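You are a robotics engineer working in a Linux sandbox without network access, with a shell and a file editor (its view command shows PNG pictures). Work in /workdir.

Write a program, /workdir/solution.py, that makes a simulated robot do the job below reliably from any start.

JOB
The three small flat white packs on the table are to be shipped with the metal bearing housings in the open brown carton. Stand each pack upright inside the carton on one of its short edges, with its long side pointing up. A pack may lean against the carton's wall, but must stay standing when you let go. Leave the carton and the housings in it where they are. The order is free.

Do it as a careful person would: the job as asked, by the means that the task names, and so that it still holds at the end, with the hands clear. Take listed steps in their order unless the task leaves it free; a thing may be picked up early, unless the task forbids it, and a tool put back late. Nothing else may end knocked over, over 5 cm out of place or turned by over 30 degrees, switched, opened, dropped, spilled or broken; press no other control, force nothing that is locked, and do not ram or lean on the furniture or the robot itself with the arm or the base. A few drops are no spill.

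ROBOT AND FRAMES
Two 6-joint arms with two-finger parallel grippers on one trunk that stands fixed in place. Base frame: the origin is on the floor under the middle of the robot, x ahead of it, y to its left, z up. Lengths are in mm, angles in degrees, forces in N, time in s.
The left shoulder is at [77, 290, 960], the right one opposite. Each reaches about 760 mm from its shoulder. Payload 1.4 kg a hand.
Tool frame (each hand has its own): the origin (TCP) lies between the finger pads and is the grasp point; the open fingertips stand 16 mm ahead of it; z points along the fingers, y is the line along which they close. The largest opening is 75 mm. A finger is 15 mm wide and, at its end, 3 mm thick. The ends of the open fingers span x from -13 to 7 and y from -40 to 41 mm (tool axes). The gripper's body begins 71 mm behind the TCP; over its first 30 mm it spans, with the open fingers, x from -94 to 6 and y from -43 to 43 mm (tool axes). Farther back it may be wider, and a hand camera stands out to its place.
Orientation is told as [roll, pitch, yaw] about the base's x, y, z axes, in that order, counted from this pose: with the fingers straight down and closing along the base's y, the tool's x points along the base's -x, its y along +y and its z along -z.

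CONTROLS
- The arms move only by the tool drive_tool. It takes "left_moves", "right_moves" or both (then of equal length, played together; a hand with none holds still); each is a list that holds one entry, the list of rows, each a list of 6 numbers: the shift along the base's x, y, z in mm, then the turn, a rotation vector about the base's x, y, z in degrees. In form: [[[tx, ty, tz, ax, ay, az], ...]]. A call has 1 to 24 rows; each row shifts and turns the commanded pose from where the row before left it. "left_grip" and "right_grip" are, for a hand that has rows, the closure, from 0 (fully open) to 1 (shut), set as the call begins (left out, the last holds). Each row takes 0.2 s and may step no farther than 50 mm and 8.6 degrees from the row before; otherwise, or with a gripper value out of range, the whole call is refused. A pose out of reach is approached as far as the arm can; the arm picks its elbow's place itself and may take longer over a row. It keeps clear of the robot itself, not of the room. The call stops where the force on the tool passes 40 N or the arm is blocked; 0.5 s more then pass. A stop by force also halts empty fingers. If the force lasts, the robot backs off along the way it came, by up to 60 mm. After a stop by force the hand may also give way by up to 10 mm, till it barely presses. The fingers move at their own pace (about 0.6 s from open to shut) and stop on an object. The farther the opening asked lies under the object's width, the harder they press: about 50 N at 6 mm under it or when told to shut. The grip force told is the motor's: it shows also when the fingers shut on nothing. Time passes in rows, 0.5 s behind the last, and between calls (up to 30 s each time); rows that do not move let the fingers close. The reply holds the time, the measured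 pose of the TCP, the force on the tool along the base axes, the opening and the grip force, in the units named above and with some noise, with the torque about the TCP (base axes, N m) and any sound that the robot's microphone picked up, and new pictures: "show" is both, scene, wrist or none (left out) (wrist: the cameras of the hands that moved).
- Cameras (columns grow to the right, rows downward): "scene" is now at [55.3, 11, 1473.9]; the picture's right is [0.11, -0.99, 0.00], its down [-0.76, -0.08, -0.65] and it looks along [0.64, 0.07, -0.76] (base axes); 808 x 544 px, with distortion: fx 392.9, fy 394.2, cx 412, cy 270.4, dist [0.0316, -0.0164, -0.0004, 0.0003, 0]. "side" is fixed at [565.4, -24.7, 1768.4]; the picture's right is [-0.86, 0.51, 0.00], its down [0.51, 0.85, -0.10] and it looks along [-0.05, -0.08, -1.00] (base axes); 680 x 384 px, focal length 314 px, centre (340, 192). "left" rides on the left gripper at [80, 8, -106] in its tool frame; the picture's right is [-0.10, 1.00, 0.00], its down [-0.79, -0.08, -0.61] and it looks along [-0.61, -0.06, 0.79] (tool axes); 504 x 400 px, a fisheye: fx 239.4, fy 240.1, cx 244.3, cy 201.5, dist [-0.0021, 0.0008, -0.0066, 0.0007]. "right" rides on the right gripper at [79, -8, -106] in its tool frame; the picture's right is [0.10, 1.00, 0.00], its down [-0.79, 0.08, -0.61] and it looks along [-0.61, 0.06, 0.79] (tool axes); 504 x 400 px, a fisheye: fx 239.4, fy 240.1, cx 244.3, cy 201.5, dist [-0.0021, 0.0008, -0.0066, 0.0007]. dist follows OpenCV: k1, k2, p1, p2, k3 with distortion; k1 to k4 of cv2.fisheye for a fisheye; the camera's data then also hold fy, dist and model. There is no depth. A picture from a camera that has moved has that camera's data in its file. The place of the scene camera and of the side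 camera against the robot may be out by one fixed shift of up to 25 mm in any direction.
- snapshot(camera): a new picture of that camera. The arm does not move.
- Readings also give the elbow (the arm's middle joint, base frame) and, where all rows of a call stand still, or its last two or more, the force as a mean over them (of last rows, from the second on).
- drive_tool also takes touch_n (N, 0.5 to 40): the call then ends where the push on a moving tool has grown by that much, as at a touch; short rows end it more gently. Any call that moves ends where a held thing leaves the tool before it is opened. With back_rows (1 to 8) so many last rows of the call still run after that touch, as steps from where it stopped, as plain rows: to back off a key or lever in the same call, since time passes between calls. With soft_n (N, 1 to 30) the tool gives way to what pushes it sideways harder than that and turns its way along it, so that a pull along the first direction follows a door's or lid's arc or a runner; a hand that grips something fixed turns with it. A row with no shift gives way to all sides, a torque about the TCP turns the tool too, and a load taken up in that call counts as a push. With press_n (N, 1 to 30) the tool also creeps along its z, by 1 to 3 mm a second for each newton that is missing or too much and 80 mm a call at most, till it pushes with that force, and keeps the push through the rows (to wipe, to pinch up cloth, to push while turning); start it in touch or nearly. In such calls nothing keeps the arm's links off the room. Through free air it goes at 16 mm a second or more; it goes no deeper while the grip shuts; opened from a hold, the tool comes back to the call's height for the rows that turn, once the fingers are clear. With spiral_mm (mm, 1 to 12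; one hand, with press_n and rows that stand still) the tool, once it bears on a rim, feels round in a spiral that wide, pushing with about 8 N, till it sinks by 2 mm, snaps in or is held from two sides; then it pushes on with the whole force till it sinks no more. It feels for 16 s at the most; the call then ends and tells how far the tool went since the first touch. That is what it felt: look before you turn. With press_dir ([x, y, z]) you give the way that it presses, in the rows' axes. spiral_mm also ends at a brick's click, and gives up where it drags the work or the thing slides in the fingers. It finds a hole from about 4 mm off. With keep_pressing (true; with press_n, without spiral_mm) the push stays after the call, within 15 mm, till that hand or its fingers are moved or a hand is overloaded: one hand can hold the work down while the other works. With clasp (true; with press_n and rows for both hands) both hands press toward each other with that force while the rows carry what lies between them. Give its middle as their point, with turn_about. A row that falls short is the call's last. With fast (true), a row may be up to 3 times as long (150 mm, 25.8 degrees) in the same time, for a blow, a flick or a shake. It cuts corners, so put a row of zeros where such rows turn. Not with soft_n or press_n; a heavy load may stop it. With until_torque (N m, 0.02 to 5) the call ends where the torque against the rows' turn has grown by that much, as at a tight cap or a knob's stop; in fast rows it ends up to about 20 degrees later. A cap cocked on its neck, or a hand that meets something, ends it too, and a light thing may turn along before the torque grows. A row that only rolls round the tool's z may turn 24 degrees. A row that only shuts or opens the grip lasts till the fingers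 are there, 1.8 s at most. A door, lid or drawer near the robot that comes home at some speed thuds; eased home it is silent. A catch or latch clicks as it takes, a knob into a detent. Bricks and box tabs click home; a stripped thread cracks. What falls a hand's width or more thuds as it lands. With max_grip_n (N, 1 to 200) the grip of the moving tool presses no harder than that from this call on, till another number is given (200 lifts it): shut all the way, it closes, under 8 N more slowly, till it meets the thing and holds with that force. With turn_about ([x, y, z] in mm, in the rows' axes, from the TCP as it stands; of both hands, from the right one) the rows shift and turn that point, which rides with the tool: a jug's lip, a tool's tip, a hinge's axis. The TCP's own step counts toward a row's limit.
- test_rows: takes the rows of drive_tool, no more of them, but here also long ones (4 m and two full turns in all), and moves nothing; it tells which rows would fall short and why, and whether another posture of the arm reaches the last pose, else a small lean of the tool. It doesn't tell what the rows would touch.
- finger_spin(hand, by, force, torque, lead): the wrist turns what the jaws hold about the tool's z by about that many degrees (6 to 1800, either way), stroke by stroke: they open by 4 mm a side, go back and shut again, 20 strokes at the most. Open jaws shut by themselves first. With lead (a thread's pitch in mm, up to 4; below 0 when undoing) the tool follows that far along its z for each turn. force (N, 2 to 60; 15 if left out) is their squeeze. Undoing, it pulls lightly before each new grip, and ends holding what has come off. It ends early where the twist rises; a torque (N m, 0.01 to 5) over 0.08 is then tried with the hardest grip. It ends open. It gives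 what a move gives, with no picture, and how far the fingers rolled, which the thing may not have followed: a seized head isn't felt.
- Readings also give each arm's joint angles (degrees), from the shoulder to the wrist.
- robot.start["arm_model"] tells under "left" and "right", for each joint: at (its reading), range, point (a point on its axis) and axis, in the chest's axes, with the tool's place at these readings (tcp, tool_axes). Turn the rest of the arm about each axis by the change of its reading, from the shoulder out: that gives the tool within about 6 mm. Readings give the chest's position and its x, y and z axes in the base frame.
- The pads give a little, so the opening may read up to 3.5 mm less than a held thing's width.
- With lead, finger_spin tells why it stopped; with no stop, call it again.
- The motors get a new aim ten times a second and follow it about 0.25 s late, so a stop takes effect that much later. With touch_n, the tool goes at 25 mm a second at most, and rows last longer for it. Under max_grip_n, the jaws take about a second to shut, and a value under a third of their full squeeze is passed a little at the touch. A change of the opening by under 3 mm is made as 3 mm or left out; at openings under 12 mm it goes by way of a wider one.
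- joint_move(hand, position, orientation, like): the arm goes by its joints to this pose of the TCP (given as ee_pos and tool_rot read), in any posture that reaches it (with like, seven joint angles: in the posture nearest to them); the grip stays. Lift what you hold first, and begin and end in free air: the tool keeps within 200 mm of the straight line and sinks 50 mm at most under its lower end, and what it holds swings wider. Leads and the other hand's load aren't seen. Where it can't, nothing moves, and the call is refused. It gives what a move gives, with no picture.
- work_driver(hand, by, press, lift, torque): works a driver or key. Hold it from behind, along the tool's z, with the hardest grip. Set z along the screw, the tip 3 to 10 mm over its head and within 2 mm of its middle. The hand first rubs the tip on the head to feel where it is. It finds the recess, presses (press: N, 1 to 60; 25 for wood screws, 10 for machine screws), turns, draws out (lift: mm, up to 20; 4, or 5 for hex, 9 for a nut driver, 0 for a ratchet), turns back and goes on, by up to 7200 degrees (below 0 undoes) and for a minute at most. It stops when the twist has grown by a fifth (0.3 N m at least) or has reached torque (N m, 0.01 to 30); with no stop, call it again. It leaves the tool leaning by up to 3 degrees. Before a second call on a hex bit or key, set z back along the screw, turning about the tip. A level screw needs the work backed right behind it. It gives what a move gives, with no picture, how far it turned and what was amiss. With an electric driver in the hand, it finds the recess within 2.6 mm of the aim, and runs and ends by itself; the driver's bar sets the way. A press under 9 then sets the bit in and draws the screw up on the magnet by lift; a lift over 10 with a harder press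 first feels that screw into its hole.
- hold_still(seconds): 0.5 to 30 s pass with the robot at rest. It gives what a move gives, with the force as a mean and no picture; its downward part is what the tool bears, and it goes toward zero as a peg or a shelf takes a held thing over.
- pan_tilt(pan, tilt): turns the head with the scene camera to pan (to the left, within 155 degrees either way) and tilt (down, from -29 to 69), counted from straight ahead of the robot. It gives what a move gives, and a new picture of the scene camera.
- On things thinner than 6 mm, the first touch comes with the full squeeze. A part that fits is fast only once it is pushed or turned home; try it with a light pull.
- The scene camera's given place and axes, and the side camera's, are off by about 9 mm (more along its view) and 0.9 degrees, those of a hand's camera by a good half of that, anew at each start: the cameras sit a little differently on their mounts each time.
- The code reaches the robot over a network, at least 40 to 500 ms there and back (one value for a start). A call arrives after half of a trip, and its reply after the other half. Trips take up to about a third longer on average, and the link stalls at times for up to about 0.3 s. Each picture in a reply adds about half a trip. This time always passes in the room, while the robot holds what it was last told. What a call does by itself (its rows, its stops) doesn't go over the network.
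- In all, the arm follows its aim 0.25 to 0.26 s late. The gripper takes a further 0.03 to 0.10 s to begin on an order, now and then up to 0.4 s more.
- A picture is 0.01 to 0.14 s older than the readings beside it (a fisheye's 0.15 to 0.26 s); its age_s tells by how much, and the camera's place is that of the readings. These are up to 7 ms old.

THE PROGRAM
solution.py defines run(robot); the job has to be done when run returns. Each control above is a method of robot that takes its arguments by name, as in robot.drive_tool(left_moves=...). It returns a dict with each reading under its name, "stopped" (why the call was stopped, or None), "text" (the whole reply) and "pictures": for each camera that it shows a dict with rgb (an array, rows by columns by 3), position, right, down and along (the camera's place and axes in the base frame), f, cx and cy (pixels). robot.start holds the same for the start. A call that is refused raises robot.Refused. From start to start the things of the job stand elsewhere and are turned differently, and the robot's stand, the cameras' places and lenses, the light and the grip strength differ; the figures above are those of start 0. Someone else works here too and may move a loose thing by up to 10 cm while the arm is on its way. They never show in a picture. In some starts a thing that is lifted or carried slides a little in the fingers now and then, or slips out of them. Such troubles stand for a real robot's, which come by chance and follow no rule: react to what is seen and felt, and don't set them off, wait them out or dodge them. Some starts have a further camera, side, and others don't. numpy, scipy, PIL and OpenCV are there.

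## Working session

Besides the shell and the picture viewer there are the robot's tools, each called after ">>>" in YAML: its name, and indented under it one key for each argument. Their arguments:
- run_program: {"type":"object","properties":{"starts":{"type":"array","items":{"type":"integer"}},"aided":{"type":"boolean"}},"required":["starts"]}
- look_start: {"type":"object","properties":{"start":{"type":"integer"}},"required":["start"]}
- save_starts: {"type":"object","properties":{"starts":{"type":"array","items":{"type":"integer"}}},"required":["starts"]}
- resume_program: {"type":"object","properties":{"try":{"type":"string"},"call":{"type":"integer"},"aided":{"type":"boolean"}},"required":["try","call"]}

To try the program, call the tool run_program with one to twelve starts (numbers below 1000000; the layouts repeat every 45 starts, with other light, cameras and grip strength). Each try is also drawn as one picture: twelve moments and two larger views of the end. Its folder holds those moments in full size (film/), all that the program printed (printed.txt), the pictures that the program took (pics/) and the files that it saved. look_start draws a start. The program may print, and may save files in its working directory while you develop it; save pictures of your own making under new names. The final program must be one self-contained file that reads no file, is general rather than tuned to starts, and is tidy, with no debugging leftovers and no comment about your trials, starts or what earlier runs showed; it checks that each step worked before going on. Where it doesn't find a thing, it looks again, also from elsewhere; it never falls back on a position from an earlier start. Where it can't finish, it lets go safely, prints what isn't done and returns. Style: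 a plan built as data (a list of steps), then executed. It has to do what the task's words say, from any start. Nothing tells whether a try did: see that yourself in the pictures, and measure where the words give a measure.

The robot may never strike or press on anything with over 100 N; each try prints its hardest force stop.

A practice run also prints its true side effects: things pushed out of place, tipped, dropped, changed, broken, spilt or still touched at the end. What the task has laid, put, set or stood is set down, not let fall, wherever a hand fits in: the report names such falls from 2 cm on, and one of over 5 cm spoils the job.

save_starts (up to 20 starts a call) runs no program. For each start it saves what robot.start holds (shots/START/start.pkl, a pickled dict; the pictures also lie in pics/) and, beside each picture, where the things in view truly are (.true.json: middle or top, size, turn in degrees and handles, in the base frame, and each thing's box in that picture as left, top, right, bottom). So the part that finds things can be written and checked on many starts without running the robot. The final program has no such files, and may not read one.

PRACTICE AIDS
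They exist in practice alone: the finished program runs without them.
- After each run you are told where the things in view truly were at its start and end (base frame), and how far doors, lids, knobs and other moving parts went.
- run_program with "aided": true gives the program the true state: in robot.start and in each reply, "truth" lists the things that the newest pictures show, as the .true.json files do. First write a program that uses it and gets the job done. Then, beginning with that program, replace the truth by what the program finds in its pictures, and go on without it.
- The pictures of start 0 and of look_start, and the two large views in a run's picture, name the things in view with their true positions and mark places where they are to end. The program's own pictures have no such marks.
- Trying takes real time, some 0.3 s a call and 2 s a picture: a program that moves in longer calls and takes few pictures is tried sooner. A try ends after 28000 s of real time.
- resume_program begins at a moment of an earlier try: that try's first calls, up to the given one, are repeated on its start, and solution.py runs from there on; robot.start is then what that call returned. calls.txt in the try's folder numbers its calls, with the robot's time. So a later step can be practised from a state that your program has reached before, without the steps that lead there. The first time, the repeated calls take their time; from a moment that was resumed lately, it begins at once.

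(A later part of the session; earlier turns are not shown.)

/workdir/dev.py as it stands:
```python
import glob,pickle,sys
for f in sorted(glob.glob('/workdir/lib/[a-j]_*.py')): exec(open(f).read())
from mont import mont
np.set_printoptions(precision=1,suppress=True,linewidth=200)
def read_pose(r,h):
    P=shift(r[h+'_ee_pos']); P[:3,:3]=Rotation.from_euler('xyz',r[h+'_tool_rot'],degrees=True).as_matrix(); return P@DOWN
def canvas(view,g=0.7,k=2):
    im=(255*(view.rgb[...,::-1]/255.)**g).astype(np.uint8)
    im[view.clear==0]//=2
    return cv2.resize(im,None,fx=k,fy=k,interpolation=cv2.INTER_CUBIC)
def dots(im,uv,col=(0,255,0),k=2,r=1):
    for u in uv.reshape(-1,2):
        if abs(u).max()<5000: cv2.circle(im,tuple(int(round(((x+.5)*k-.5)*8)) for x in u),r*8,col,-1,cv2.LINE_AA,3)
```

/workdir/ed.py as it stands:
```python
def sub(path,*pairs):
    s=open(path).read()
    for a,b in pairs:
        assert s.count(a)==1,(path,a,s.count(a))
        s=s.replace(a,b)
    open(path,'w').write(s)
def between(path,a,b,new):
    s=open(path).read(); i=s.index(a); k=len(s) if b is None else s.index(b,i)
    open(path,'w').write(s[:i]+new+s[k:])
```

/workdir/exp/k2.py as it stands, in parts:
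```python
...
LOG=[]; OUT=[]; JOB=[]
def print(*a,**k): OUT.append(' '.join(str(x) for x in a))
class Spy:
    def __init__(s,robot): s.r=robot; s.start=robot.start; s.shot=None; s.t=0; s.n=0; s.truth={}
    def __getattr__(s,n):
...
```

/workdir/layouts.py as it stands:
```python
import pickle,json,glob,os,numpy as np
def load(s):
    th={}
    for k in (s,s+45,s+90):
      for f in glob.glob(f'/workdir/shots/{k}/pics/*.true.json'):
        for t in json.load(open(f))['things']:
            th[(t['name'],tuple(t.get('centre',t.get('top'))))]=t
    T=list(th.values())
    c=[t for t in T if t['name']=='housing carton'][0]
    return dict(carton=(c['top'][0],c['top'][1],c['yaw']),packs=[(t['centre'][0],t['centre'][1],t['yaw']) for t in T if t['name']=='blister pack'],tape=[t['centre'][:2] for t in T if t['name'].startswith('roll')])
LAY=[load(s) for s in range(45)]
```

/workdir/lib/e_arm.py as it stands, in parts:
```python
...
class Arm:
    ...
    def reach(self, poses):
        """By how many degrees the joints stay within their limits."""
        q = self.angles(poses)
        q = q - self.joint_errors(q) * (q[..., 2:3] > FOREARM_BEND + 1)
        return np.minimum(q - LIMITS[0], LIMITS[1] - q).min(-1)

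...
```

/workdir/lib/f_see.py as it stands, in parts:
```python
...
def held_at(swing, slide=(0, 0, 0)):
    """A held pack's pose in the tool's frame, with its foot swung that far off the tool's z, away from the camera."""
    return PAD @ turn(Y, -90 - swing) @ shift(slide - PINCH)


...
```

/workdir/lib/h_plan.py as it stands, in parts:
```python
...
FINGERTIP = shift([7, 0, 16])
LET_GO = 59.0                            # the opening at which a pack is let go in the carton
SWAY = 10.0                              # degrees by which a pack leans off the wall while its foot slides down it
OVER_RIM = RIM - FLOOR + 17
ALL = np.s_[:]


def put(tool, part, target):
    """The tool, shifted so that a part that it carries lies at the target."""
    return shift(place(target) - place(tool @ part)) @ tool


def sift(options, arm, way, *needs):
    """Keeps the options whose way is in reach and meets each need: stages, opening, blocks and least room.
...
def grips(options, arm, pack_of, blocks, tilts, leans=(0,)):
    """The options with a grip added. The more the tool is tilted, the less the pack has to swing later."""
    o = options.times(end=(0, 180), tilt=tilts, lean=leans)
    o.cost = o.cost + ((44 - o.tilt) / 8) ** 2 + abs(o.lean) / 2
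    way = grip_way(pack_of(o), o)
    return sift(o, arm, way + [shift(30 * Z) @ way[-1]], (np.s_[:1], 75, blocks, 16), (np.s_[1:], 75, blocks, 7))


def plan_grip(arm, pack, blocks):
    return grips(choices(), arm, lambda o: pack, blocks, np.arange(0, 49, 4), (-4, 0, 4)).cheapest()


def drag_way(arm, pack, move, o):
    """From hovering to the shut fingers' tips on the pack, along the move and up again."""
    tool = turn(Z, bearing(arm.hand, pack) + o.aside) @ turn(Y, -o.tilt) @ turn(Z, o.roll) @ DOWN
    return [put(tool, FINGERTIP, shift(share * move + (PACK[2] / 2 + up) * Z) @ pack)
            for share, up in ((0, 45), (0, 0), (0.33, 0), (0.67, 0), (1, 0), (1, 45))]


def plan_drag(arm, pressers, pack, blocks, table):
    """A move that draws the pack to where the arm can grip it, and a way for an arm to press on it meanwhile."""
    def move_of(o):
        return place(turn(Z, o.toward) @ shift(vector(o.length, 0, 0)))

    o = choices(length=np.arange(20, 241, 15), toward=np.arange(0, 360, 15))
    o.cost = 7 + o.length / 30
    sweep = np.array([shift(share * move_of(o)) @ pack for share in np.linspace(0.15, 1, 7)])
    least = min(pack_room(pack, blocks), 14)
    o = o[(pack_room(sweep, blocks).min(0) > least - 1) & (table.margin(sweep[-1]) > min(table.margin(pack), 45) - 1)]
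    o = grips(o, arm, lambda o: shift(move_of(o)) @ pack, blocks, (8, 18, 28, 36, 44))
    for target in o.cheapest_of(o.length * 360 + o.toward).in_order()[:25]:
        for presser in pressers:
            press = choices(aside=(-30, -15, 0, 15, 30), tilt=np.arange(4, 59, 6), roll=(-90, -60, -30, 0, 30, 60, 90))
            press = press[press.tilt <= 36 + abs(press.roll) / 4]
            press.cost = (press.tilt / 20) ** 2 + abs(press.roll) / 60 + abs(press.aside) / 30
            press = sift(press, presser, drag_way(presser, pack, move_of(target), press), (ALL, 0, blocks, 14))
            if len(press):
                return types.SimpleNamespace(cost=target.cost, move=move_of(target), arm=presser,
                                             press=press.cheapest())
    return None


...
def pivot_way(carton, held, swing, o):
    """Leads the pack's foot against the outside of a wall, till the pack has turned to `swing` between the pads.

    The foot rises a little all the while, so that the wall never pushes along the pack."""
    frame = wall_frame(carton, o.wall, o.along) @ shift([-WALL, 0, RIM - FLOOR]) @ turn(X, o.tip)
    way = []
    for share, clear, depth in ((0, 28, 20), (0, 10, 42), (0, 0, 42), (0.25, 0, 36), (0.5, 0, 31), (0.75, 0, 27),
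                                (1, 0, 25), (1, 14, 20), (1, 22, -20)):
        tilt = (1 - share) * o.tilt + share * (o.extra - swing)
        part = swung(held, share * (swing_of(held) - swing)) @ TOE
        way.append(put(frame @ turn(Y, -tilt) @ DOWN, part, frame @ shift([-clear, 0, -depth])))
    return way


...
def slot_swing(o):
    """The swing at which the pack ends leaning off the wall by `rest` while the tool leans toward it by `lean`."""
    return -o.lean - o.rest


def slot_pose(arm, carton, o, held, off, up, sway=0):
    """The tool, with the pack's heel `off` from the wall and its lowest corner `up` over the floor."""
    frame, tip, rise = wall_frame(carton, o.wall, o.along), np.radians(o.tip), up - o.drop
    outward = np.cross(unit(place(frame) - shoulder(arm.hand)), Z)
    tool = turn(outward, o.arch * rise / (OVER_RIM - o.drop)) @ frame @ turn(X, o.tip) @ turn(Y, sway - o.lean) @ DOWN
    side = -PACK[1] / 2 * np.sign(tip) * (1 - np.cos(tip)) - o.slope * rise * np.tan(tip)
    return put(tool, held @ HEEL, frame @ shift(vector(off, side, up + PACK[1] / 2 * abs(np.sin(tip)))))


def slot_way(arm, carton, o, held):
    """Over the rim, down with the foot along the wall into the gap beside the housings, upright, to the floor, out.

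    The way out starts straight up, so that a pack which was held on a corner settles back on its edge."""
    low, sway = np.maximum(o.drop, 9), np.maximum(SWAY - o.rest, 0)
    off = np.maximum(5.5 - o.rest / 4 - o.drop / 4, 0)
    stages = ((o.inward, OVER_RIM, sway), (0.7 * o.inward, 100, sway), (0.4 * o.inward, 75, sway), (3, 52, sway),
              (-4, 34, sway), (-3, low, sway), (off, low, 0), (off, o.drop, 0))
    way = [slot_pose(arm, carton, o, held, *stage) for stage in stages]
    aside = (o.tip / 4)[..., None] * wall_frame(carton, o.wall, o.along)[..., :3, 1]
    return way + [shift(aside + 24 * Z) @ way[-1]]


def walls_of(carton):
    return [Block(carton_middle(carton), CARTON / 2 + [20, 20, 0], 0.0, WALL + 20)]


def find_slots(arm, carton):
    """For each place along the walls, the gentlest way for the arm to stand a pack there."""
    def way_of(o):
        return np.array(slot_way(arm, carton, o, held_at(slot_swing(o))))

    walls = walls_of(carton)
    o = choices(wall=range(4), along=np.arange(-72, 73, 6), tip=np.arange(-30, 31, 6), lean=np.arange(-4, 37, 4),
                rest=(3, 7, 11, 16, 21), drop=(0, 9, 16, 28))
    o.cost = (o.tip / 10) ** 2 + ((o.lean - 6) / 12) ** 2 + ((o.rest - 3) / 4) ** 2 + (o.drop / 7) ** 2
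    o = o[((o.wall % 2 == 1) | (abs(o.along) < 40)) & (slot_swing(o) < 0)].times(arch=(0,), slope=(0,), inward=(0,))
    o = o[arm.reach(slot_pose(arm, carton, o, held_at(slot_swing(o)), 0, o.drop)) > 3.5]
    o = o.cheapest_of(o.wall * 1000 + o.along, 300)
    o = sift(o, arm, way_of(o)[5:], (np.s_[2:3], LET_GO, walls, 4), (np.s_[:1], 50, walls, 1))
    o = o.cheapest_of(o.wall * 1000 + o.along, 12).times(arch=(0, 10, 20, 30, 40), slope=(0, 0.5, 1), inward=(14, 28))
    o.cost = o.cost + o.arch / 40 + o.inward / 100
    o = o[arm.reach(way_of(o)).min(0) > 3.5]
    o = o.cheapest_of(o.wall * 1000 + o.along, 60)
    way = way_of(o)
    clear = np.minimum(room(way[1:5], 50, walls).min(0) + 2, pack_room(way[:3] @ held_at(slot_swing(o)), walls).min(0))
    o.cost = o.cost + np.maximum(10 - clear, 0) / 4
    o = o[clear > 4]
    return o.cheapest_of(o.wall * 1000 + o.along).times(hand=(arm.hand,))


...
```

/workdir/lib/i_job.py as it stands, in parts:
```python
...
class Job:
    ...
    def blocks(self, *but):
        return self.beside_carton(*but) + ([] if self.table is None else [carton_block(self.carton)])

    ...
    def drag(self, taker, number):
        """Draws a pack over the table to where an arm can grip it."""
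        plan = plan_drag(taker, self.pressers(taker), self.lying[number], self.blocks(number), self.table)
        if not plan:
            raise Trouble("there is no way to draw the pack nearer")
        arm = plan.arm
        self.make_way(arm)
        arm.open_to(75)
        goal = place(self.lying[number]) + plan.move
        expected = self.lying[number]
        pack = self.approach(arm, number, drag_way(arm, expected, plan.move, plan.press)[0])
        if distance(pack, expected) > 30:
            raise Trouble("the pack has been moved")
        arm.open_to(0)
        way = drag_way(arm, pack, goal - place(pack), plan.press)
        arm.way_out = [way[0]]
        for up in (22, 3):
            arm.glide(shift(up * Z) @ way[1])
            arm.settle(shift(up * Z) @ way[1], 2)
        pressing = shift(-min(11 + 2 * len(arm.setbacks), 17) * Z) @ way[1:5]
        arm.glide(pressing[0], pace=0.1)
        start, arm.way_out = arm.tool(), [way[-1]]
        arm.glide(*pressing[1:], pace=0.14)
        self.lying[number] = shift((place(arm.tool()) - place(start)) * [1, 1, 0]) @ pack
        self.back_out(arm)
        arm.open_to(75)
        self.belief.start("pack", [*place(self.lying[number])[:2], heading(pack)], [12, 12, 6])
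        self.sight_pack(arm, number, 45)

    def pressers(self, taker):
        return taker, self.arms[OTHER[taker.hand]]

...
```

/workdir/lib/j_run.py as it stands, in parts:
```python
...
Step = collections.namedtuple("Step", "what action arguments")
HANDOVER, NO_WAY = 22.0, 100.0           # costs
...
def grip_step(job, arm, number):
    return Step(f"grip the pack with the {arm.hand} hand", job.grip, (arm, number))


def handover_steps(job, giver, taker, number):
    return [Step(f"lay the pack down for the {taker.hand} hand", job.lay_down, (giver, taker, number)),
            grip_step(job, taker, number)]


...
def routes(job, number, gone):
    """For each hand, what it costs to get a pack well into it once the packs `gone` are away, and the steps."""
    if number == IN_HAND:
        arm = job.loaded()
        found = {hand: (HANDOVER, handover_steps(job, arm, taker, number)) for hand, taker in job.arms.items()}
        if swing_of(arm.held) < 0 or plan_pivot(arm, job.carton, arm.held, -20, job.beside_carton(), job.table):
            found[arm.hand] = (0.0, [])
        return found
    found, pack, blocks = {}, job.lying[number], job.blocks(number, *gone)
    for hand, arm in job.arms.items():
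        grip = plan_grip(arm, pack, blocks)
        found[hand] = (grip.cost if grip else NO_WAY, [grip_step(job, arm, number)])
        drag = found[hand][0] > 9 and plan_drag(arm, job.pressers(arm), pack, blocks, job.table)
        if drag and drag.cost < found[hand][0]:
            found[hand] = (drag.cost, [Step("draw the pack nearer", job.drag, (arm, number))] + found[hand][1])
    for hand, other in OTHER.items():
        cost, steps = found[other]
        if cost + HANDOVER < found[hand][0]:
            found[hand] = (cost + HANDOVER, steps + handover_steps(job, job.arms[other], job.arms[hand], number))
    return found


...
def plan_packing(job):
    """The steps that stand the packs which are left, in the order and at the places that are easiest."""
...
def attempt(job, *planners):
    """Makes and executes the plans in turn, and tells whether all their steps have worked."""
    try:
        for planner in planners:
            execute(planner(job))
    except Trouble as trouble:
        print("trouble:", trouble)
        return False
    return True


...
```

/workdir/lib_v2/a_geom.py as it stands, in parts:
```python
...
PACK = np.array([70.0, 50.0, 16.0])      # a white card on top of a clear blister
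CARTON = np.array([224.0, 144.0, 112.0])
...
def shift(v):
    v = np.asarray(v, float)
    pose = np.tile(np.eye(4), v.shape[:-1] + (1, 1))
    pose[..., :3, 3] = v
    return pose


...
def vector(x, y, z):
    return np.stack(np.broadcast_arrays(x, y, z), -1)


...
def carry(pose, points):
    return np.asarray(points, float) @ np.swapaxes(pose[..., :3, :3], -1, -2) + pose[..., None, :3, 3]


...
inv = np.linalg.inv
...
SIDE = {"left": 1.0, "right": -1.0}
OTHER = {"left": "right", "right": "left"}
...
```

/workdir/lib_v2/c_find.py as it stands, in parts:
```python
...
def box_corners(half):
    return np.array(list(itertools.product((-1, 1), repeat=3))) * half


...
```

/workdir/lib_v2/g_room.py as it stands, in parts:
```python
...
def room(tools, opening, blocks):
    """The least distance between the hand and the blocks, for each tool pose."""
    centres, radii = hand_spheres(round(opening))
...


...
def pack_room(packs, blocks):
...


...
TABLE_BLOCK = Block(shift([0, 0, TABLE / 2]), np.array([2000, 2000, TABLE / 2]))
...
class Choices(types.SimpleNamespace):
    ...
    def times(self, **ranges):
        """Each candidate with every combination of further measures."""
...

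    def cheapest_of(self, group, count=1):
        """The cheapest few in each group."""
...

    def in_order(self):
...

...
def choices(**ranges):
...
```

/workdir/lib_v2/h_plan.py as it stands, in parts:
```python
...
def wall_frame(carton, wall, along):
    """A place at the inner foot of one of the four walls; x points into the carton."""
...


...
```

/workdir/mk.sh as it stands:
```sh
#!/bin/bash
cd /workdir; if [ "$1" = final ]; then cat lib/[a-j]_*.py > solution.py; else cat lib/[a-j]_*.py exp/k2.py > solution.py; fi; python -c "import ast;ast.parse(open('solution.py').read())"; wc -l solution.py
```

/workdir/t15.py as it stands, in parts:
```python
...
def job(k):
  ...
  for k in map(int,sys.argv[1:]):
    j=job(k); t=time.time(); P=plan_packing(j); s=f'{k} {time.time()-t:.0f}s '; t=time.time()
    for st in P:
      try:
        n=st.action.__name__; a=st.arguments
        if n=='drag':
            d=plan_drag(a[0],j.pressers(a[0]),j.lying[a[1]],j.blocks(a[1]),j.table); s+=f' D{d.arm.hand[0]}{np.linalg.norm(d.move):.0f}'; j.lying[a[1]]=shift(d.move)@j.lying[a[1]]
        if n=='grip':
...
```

```bash
cd /workdir && python - <<'E'
from ed import *
sub('lib/h_plan.py',
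 ("""ALL = np.s_[:]
""","""LEAST_TILT = 26.0                        # a pack that is gripped with less tilt cannot be turned upright at once
SPOTS = shift([(0, 0, 8), (20, 0, 8), (-20, 0, 8), (0, 12, 8), (0, -12, 8)])   # where a pack may be pressed on
ALL = np.s_[:]
"""),
 ("((44 - o.tilt) / 8) ** 2 + abs(o.lean) / 2","np.where(o.tilt < LEAST_TILT, 24 - o.tilt / 6, ((44 - o.tilt) / 8) ** 2) + abs(o.lean) / 2"),
 ("""    return [put(tool, FINGERTIP, shift(share * move + (PACK[2] / 2 + up) * Z) @ pack)
            for share, up in ((0, 45), (0, 0), (0.33, 0), (0.67, 0), (1, 0), (1, 45))]
""","""    return [put(tool, FINGERTIP, shift(share * move + up * Z) @ pack @ SPOTS[o.spot])
            for share, up in ((0, 45), (0, 0), (0.25, 0), (0.5, 0), (0.75, 0), (1, 0), (1, 45))]


def presses(arm, pack, blocks):
    \"\"\"The ways in which an arm can set its fingertips on a pack.\"\"\"
    o = choices(aside=range(-45, 46, 15), tilt=range(4, 59, 6), roll=range(-90, 91, 30), spot=range(len(SPOTS)))
    o = o[o.tilt <= 42 + abs(o.roll) / 6]
    o.cost = (o.tilt / 20) ** 2 + abs(o.roll) / 60 + abs(o.aside) / 30 + 3 * (o.spot > 0)
    return sift(o, arm, drag_way(arm, pack, 0 * X, o)[:2], (ALL, 0, blocks, 13))
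"""),
 ("np.arange(20, 241, 15), toward","np.arange(20, 361, 20), toward"),
 ("np.linspace(0.15, 1, 7)])","np.linspace(0.1, 1, 10)])"),
 ("(8, 18, 28, 36, 44))\n","(8, 28, 36, 44))\n    starts = [(presser, presses(presser, pack, blocks)) for presser in pressers]\n"),
 ("""        for presser in pressers:
            press = choices(aside=(-30, -15, 0, 15, 30), tilt=np.arange(4, 59, 6), roll=(-90, -60, -30, 0, 30, 60, 90))
            press = press[press.tilt <= 36 + abs(press.roll) / 4]
            press.cost = (press.tilt / 20) ** 2 + abs(press.roll) / 60 + abs(press.aside) / 30
            press = sift(press, presser, drag_way(presser, pack, move_of(target), press), (ALL, 0, blocks, 14))
""","""        for presser, press in starts:
            press = sift(press, presser, drag_way(presser, pack, move_of(target), press)[2:], (ALL, 0, blocks, 13))
"""),
 ("    frame, tip, rise = wall_frame(carton, o.wall, o.along), np.radians(o.tip), up - o.drop\n",
  "    up = np.maximum(up, o.drop)\n    frame, tip, rise = wall_frame(carton, o.wall, o.along), np.radians(o.tip), up - o.drop\n"),
 ("    low, sway = np.maximum(o.drop, 9), np.maximum(SWAY - o.rest, 0)\n","    sway = np.maximum(SWAY - o.rest, 0)\n"),
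 ("(-4, 34, sway), (-3, low, sway), (off, low, 0), (off, o.drop, 0))","(-4, 34, sway), (-3, 9, sway), (off, 9, 0), (off, 0, 0))"),
 ("""    aside = (o.tip / 4)[..., None] * wall_frame(carton, o.wall, o.along)[..., :3, 1]
    return way + [shift(aside + 24 * Z) @ way[-1]]
""","""    frame = wall_frame(carton, o.wall, o.along)
    return way + [frame @ shift(vector(-22 * np.tan(np.radians(o.lean)), o.tip / 4, 22)) @ inv(frame) @ way[-1]]
"""),
 ("drop=(0, 9, 16, 28))","drop=(0, 9, 16, 26, 35))"),
 ("o.along, 300)","o.along, 500)"),
)
sub('lib/i_job.py',("@ way[1:5]\n","@ way[1:-1]\n"))
sub('lib/j_run.py',
 ("""        grip = plan_grip(arm, pack, blocks)
        found[hand] = (grip.cost if grip else NO_WAY, [grip_step(job, arm, number)])
        drag = found[hand][0] > 9 and plan_drag(arm, job.pressers(arm), pack, blocks, job.table)
        if drag and drag.cost < found[hand][0]:
            found[hand] = (drag.cost, [Step("draw the pack nearer", job.drag, (arm, number))] + found[hand][1])
    for hand, other in OTHER.items():
        cost, steps = found[other]
        if cost + HANDOVER < found[hand][0]:
            found[hand] = (cost + HANDOVER, steps + handover_steps(job, job.arms[other], job.arms[hand], number))
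    return found
""","""        grip, steps = plan_grip(arm, pack, blocks), [grip_step(job, arm, number)]
        cost = grip.cost if grip else NO_WAY
        drag = cost > 9 and plan_drag(arm, job.pressers(arm), pack, blocks, job.table)
        if drag and drag.cost < cost:
            cost, grip, steps = drag.cost, drag.grip, [Step("draw the pack nearer", job.drag, (arm, number))] + steps
        for taker in job.arms.values():
            if taker is arm and grip and grip.tilt >= LEAST_TILT:
                found[hand].append((cost, steps))
            else:
                found[taker.hand].append((cost + HANDOVER * (taker is not arm),
                                          steps + handover_steps(job, arm, taker, number)))
    return {hand: min(ways, key=lambda way: way[0]) for hand, ways in found.items()}
"""),
 ("    found, pack, blocks = {}, job","    found, pack, blocks = {hand: [] for hand in SIDE}, job"))
sub('lib/h_plan.py',("types.SimpleNamespace(cost=target.cost, move=move_of(target), arm=presser,","types.SimpleNamespace(cost=target.cost, move=move_of(target), grip=target, arm=presser,"))
sub('t15.py',("    j=job(k); t=time.time(); P=plan_packing(j); s","    j=job(k); t=time.time()\n    try: P=plan_packing(j)\n    except Trouble as e: print(k,e); continue\n    s"),("f' D{d.arm.hand[0]}{np.linalg.norm(d.move):.0f}'","f' D{d.arm.hand[0]}{np.linalg.norm(d.move):.0f}'+'s'*int(d.press.spot>0)"))
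E
export OMP_NUM_THREADS=1; (python t15.py 0 6 13 30 22 32 33 39 7 > /tmp/a.txt &  python t15.py 15 23 38 43 16 31 35 40 20 > /tmp/b.txt; wait); cat /tmp/a.txt /tmp/b.txt | sort -n
```

```text
0 6s  Gr44 ..P3 .L25r16d16t24 | Dl160 Gl44 .P6 .L37r7d35t30 | Dl180 ..Gr44 ..P3 ..L21r16t-30 | 1s
6 4s  Gl44 ..P4 ..L38r7d35t30 | Gl44 ..P4 ..L38r7d35t30 | Dl60 Gl44 .P4 ..L38r7d35t30 | 1s
7 5s  Gl44 ..P2 .L20r16d9 | Dl20 Gl36 ..P6 .L7t-24 | Dl120s .Gl44 ..P3 .L6t24 | 1s
13 4s  Gr40 .P5 ..L40r7d35t-30 | Gl28 .P10 .L26r16d16t24 | Dl60 Gl44 ..P3 ..L25r16d16t-24 | 1s
15 6s  Gl44 ..P1 ..L3 | .Gl28 ..P5 ..L2 | Dl40 Gl40 .P1 ..L1 | 2s
16 5s  Dr160 .Gr44 ..P3 ..L6t24 | Dl220 .Gr44 .P3 ..L9t-30 | Dl280 .Gr44 ..P3 ..L4t-18 | 1s
20 6s  Gr44 ..P2 .L6t-18 | Gl36 .P6 ..L7r7t-24 | Dl160 .Gr44 ..P2 ..L6t18 | 1s
22 10s  Gl44 ..P1 .L2 | Gl28 .P6 ..L0 | NO-grip 1s
23 5s  .Gr0 NO-lay_down 0s
30 4s  Gr44 ..P3 .L25r16d16t18 | Gl44 ..P3 ..L16r7t30 | Dl260 .Gr44 .P3 ..L13r7t-30 | 1s
31 4s  Gr48 ..P6 .L9d9t24 | Dl140 .Gr44 ..P6 .L22r16d16 | Dl220 Gl44 H[580. 120.] ..Gr44 ..P7 .L9t-30 | 2s
32 5s  Gr44 .P1 .L1 | Gl28 ..P6 .L3 | Dl120 Gl28 ..P6 ..L1 | 1s
33 6s  Gr44 ..P1 ..L1 | Gl32 ..P4 ..L3 | Dl140 Gl40 ..P1 ..L1 | 2s
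35 6s  Gr44 ..P1 .L6r7 | Gl36 .P6 ..L11r7t30 | Dr220 .Gr40 .P2 ..L3r7 | 1s
38 7s  Gl44 ..P2 .L7r7t-18 | Dr80 Gr44 ..P0 ..L2 | Dl320 .Gr44 ..P0 ..L2 | 2s
39 5s  Gr44 .P3 ..L11r7t30 | Gl28 ..P5 ..L1 | NO-grip 1s
40 5s  Gr44 ..P3 ..L10r7t30 | .Gr44 ..P3 ..L5r7t18 | Dl180 .Gr44 ..P3 .L9r11 | 1s
43 6s  Gr44 .P1 .L2 | Gl44 .P2 .L0 | Dl120 Gl36 .P2 .L1 | 1s
```

```bash
cd /workdir && cat > t43.py <<'E'
from t15 import *
for k in map(int,sys.argv[1:]):
    j=job(k); carton=j.carton; walls=walls_of(carton)
    for arm in j.arms.values():
        def way_of(o): return np.array(slot_way(arm, carton, o, held_at(slot_swing(o))))
        P=lambda t,o:print(' ',t,len(o),sorted({(int(w),int(a)) for w,a in zip(o.wall,o.along)})[::2][:12])
        o = choices(wall=range(4), along=np.arange(-72, 73, 6), tip=np.arange(-30, 31, 6), lean=np.arange(-4, 37, 4), rest=(3, 7, 11, 16, 21), drop=(0, 9, 16, 26, 35))
        o.cost = (o.tip / 10) ** 2 + ((o.lean - 6) / 12) ** 2 + ((o.rest - 3) / 4) ** 2 + (o.drop / 7) ** 2
        o = o[((o.wall % 2 == 1) | (abs(o.along) < 40)) & (slot_swing(o) < 0)].times(arch=(0,), slope=(0,), inward=(0,))
        o = o[arm.reach(slot_pose(arm, carton, o, held_at(slot_swing(o)), 0, o.drop)) > 3.5]
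        o = o.cheapest_of(o.wall * 1000 + o.along, 500)
        o = sift(o, arm, way_of(o)[5:], (np.s_[2:3], LET_GO, walls, 4), (np.s_[:1], 50, walls, 1)); P('sift',o)
        o = o.cheapest_of(o.wall * 1000 + o.along, 12).times(arch=(0, 10, 20, 30, 40), slope=(0, 0.5, 1), inward=(14, 28))
        o.cost = o.cost + o.arch / 40 + o.inward / 100
        o = o[arm.reach(way_of(o)).min(0) > 3.5]; P('reach',o)
        way = way_of(o); r=room(way[1:5], 50, walls); p=pack_room(way[:3] @ held_at(slot_swing(o)), walls)
        o.clear=np.minimum(r.min(0) + 2, p.min(0)); o.i=np.arange(len(o)); o.cost=-o.clear
        for s in o.cheapest_of(o.wall*1000+o.along).in_order()[::3][:5]: print('   ',' '.join(f'{a}={float(b):.0f}' for a,b in vars(s).items()),r[:,s.i],p[:,s.i])
E
python t43.py 6
```

```text
  sift 17 [(2, 24), (2, 36), (3, -24), (3, -12)]
  reach 430 [(2, 24), (2, 36), (3, -24), (3, -12)]
    cost=-11 wall=2 along=36 tip=30 lean=4 rest=7 drop=35 arch=0 slope=1 inward=28 clear=11 i=212 [35.5 24.9 16.1  9.2] [32.3 19.6 11.2]
    cost=-4 wall=3 along=-30 tip=-30 lean=20 rest=21 drop=35 arch=10 slope=0 inward=14 clear=4 i=292 [42.6 26.3 14.   1.6] [22.  10.4  4.8]
    cost=-3 wall=3 along=-6 tip=-24 lean=20 rest=16 drop=35 arch=10 slope=0 inward=14 clear=3 i=407 [41.6 25.  13.5  1.5] [21.8  9.9  4.9]
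  sift 1 [(3, -36)]
  reach 21 [(3, -36)]
    cost=-3 wall=3 along=-36 tip=0 lean=36 rest=21 drop=35 arch=10 slope=0 inward=14 clear=3 i=0 [48.  29.5 15.1  1.4] [20.7  9.7  5.6]
```

```bash
cd /workdir && python - <<'E'
from ed import *
sub('lib/h_plan.py',
 ("(-4, 34, sway), (-3, 9, sway)","(o.drop / 9 - 4, 34, sway), (o.drop / 12 - 3, 9, sway)"),
 ("    o = o[((o.wall % 2 == 1) | (abs(o.along) < 40)) & (slot_swing(o) < 0)].times","    o.cost = o.cost + (abs(o.tip) > 26) * (4 + o.drop / 2)\n    o = o[((o.wall % 2 == 1) | (abs(o.along) < 40)) & (slot_swing(o) < 0)].times"),
 ("(np.s_[2:3], LET_GO, walls, 4), (np.s_[:1], 50, walls, 1))","(np.s_[2:3], LET_GO, walls, 2), (np.s_[:1], 50, walls, 0))"),
 ("""    o.cost = o.cost + np.maximum(10 - clear, 0) / 4
    o = o[clear > 4]
""","""    o.cost = o.cost + np.maximum(10 - clear, 0) / 4 + 3 * np.maximum(4 - clear, 0)
    o = o[clear > 2]
"""),
 ("np.arange(-4, 37, 4),\n","np.arange(-4, 37, 2),\n"),
 ("o.along, 500)","o.along, 800)"),("o.along, 12).times(arch","o.along, 20).times(arch"),
)
E
export OMP_NUM_THREADS=1; (python t15.py 0 6 13 30 7 > /tmp/a.txt &  python t15.py 16 31 35 40 39 > /tmp/b.txt; wait); cat /tmp/a.txt /tmp/b.txt | sort -n; python - <<'E'
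from t15 import *
j=job(39); p=j.lying[1]; b=j.blocks(*j.lying)
o=presses(j.arms['left'],p,b); print(len(o),[vars(x) for x in o.in_order()[:2]])
E
```

```text
0 6s  Gr44 ..P3 .L16r11d9t24 | Dl180 .Gr44 ..P3 ..L26r16t-30 | Dl260 .Gr44 .P3 ..L23r11d26 | 1s
6 6s  Gr44 .P6 .L43r16d35 | Gl44 ..P3 .L35r7d35t24 | Gl44 ..P3 .L31r16d26 | 1s
7 6s  Gl44 ..P2 .L14r11d16 | Dl20 Gl36 ..P6 .L6t-24 | Dl120s .Gl44 ..P3 .L6t24 | 1s
13 6s  Gl44 .P3 ..L14r7d9t24 | Gl28 .P10 .L27r16d16t-24 | Dl60 Gl44 ..P3 .L21r16d16 | 1s
16 6s  Dr160 .Gr44 ..P3 .L4t18 | Dl220 .Gr44 .P2 .L9r11 | Dl280 .Gr44 .P2 ..L4t-18 | 1s
30 5s  Gr44 ..P3 ..L12r11t-24 | Gl44 ..P4 ..L19r7t30 | Dl260 .Gr44 .P3 .L16r11d9t24 | 1s
31 5s  Gr48 ..P6 .L7t24 | Dl140 .Gr44 ..P6 .L17r11d16 | Dl220 Gl44 H[580. 120.] ..Gr44 ..P7 .L9d9t-24 | 2s
35 8s  Gr44 ..P1 .L5r7 | Gl36 .P6 ..L12r11t24 | Dr220 .Gr40 .P2 ..L3r7 | 1s
39 7s  Gl28 ..P5 ..L1 | Gr44 .P3 ..L9r7t24 | NO-grip 1s
40 7s  Gr44 ..P3 ..L7r7t24 | .Gr44 ..P3 .L5r7d9 | Dl180 .Gr44 ..P3 .L6r7 | 1s
0 []
```

```bash
cd /workdir && python - <<'E'
from t15 import *
j=job(39); pack=j.lying[1]; blocks=j.blocks(*j.lying); arm=j.arms['left']
print(carry(j.carton,box_corners(CARTON/2)[::2])[:,:2])
o=choices(aside=range(-75,76,15), tilt=np.arange(4, 65, 3), roll=range(-120,121,15),spot=range(5))
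w=np.array(drag_way(arm,pack,np.zeros(3),o))[:2]; o.reach=arm.reach(w).min(0); o.room=room(w,0,blocks).min(0); o.floor=room(w[1],0,[TABLE_BLOCK])
o=o[(o.reach>3.5)&(o.floor>10)]; o.cost=-o.room
for s in o.cheapest_of(o.aside,2).in_order()[:10]: print(' '.join(f'{a[:4]}={float(b):.0f}' for a,b in vars(s).items() if a!='cost'))
E
```

```text
[[567.8  20.1]
 [424.9  37.6]
 [595.1 242.4]
 [452.2 259.9]]
asid=-45 tilt=61 roll=45 spot=1 reac=4 room=29 floo=12
asid=-45 tilt=58 roll=30 spot=1 reac=5 room=25 floo=10
asid=-30 tilt=46 roll=15 spot=1 reac=12 room=12 floo=15
asid=15 tilt=25 roll=90 spot=1 reac=7 room=11 floo=15
asid=0 tilt=25 roll=105 spot=1 reac=8 room=11 floo=13
asid=0 tilt=22 roll=120 spot=1 reac=4 room=9 floo=12
asid=-30 tilt=43 roll=0 spot=1 reac=8 room=8 floo=16
asid=-15 tilt=28 roll=120 spot=1 reac=12 room=8 floo=11
asid=-15 tilt=37 roll=-15 spot=1 reac=4 room=8 floo=16
asid=30 tilt=31 roll=60 spot=1 reac=9 room=7 floo=15
```

```bash
cd /workdir && python - <<'E'
from ed import *
between('lib/h_plan.py',"    o = choices(aside=range(-45, 46, 15), tilt=range(4, 59, 6)","\n\ndef plan_drag","""    o = choices(aside=range(-45, 46, 15), tilt=range(4, 56, 3), roll=range(-105, 106, 15), spot=range(len(SPOTS)))
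    o.cost = (o.tilt / 20) ** 2 + abs(o.roll) / 60 + abs(o.aside) / 30 + 3 * (o.spot > 0)
    o = sift(o, arm, drag_way(arm, pack, 0 * X, o)[:2], (np.s_[1:], 0, [TABLE_BLOCK], 14.5))
    clear = room(drag_way(arm, pack, 0 * X, o)[1], 0, blocks)
    o.cost = o.cost + np.maximum(18 - clear, 0)
    o = o[clear > 7]
    return o.cheapest_of(o.aside * 100 + o.tilt, 4)
""")
sub('lib/h_plan.py',("[2:], (ALL, 0, blocks, 13))","[2:], (ALL, 0, blocks, 12))"))
E
export OMP_NUM_THREADS=1; (python t15.py 0 39 7 32 > /tmp/a.txt &  python t15.py 16 31 35 38 > /tmp/b.txt; wait); cat /tmp/a.txt /tmp/b.txt | sort -n
```

```text
0 7s  Gr44 ..P3 .L16r11d9t24 | Dl180 .Gr44 ..P3 ..L26r16t-30 | Dl260 .Gr44 .P3 ..L23r11d26 | 1s
7 9s  Gl44 ..P2 .L14r11d16 | Dl20 Gl36 ..P6 .L6t-24 | Dr120 .Gl44 ..P3 .L6t24 | 1s
16 7s  Dr160 .Gr44 ..P3 .L4t18 | Dl220 .Gr44 .P2 .L9r11 | Dl280 .Gr44 .P2 ..L4t-18 | 1s
31 6s  Gr48 ..P6 .L7t24 | Dl140 .Gr44 ..P6 .L17r11d16 | Dl220 Gl44 H[580. 120.] ..Gr44 ..P7 .L9d9t-24 | 2s
32 9s  Gr44 .P1 .L1 | Gl28 ..P6 .L3 | Dl120 Gl28 ..P6 ..L1 | 1s
35 8s  Gr44 ..P1 .L5r7 | Gl36 .P6 ..L12r11t24 | Dr220 .Gr40 .P2 ..L3r7 | 1s
38 10s  Gl44 ..P2 ..L6t-18 | Dr80 Gr44 ..P0 ..L2 | Dl320 .Gr44 ..P0 ..L2 | 2s
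39 9s  Gl28 ..P5 ..L1 | Gr44 .P3 ..L9r7t24 | Dl220s Gl44 ..P0 .L3 | 1s
```

```bash
cd /workdir && python - <<'E'
from ed import *
sub('lib/j_run.py',("    except Trouble as trouble:\n","    except (Trouble, ValueError, IndexError, cv2.error) as trouble:\n"))
sub('exp/k2.py',("def print(*a,**k): OUT.append(' '.join(str(x) for x in a))","""def print(*a,**k):
    if a[0]=='trouble:' and not isinstance(a[1],Trouble): OUT.append(traceback.format_exc()); a=('trouble: EXC',a[1])
    OUT.append(' '.join(str(x) for x in a))"""))
E
cp -r lib lib_v3; ./mk.sh
```

```text
1856 solution.py
```

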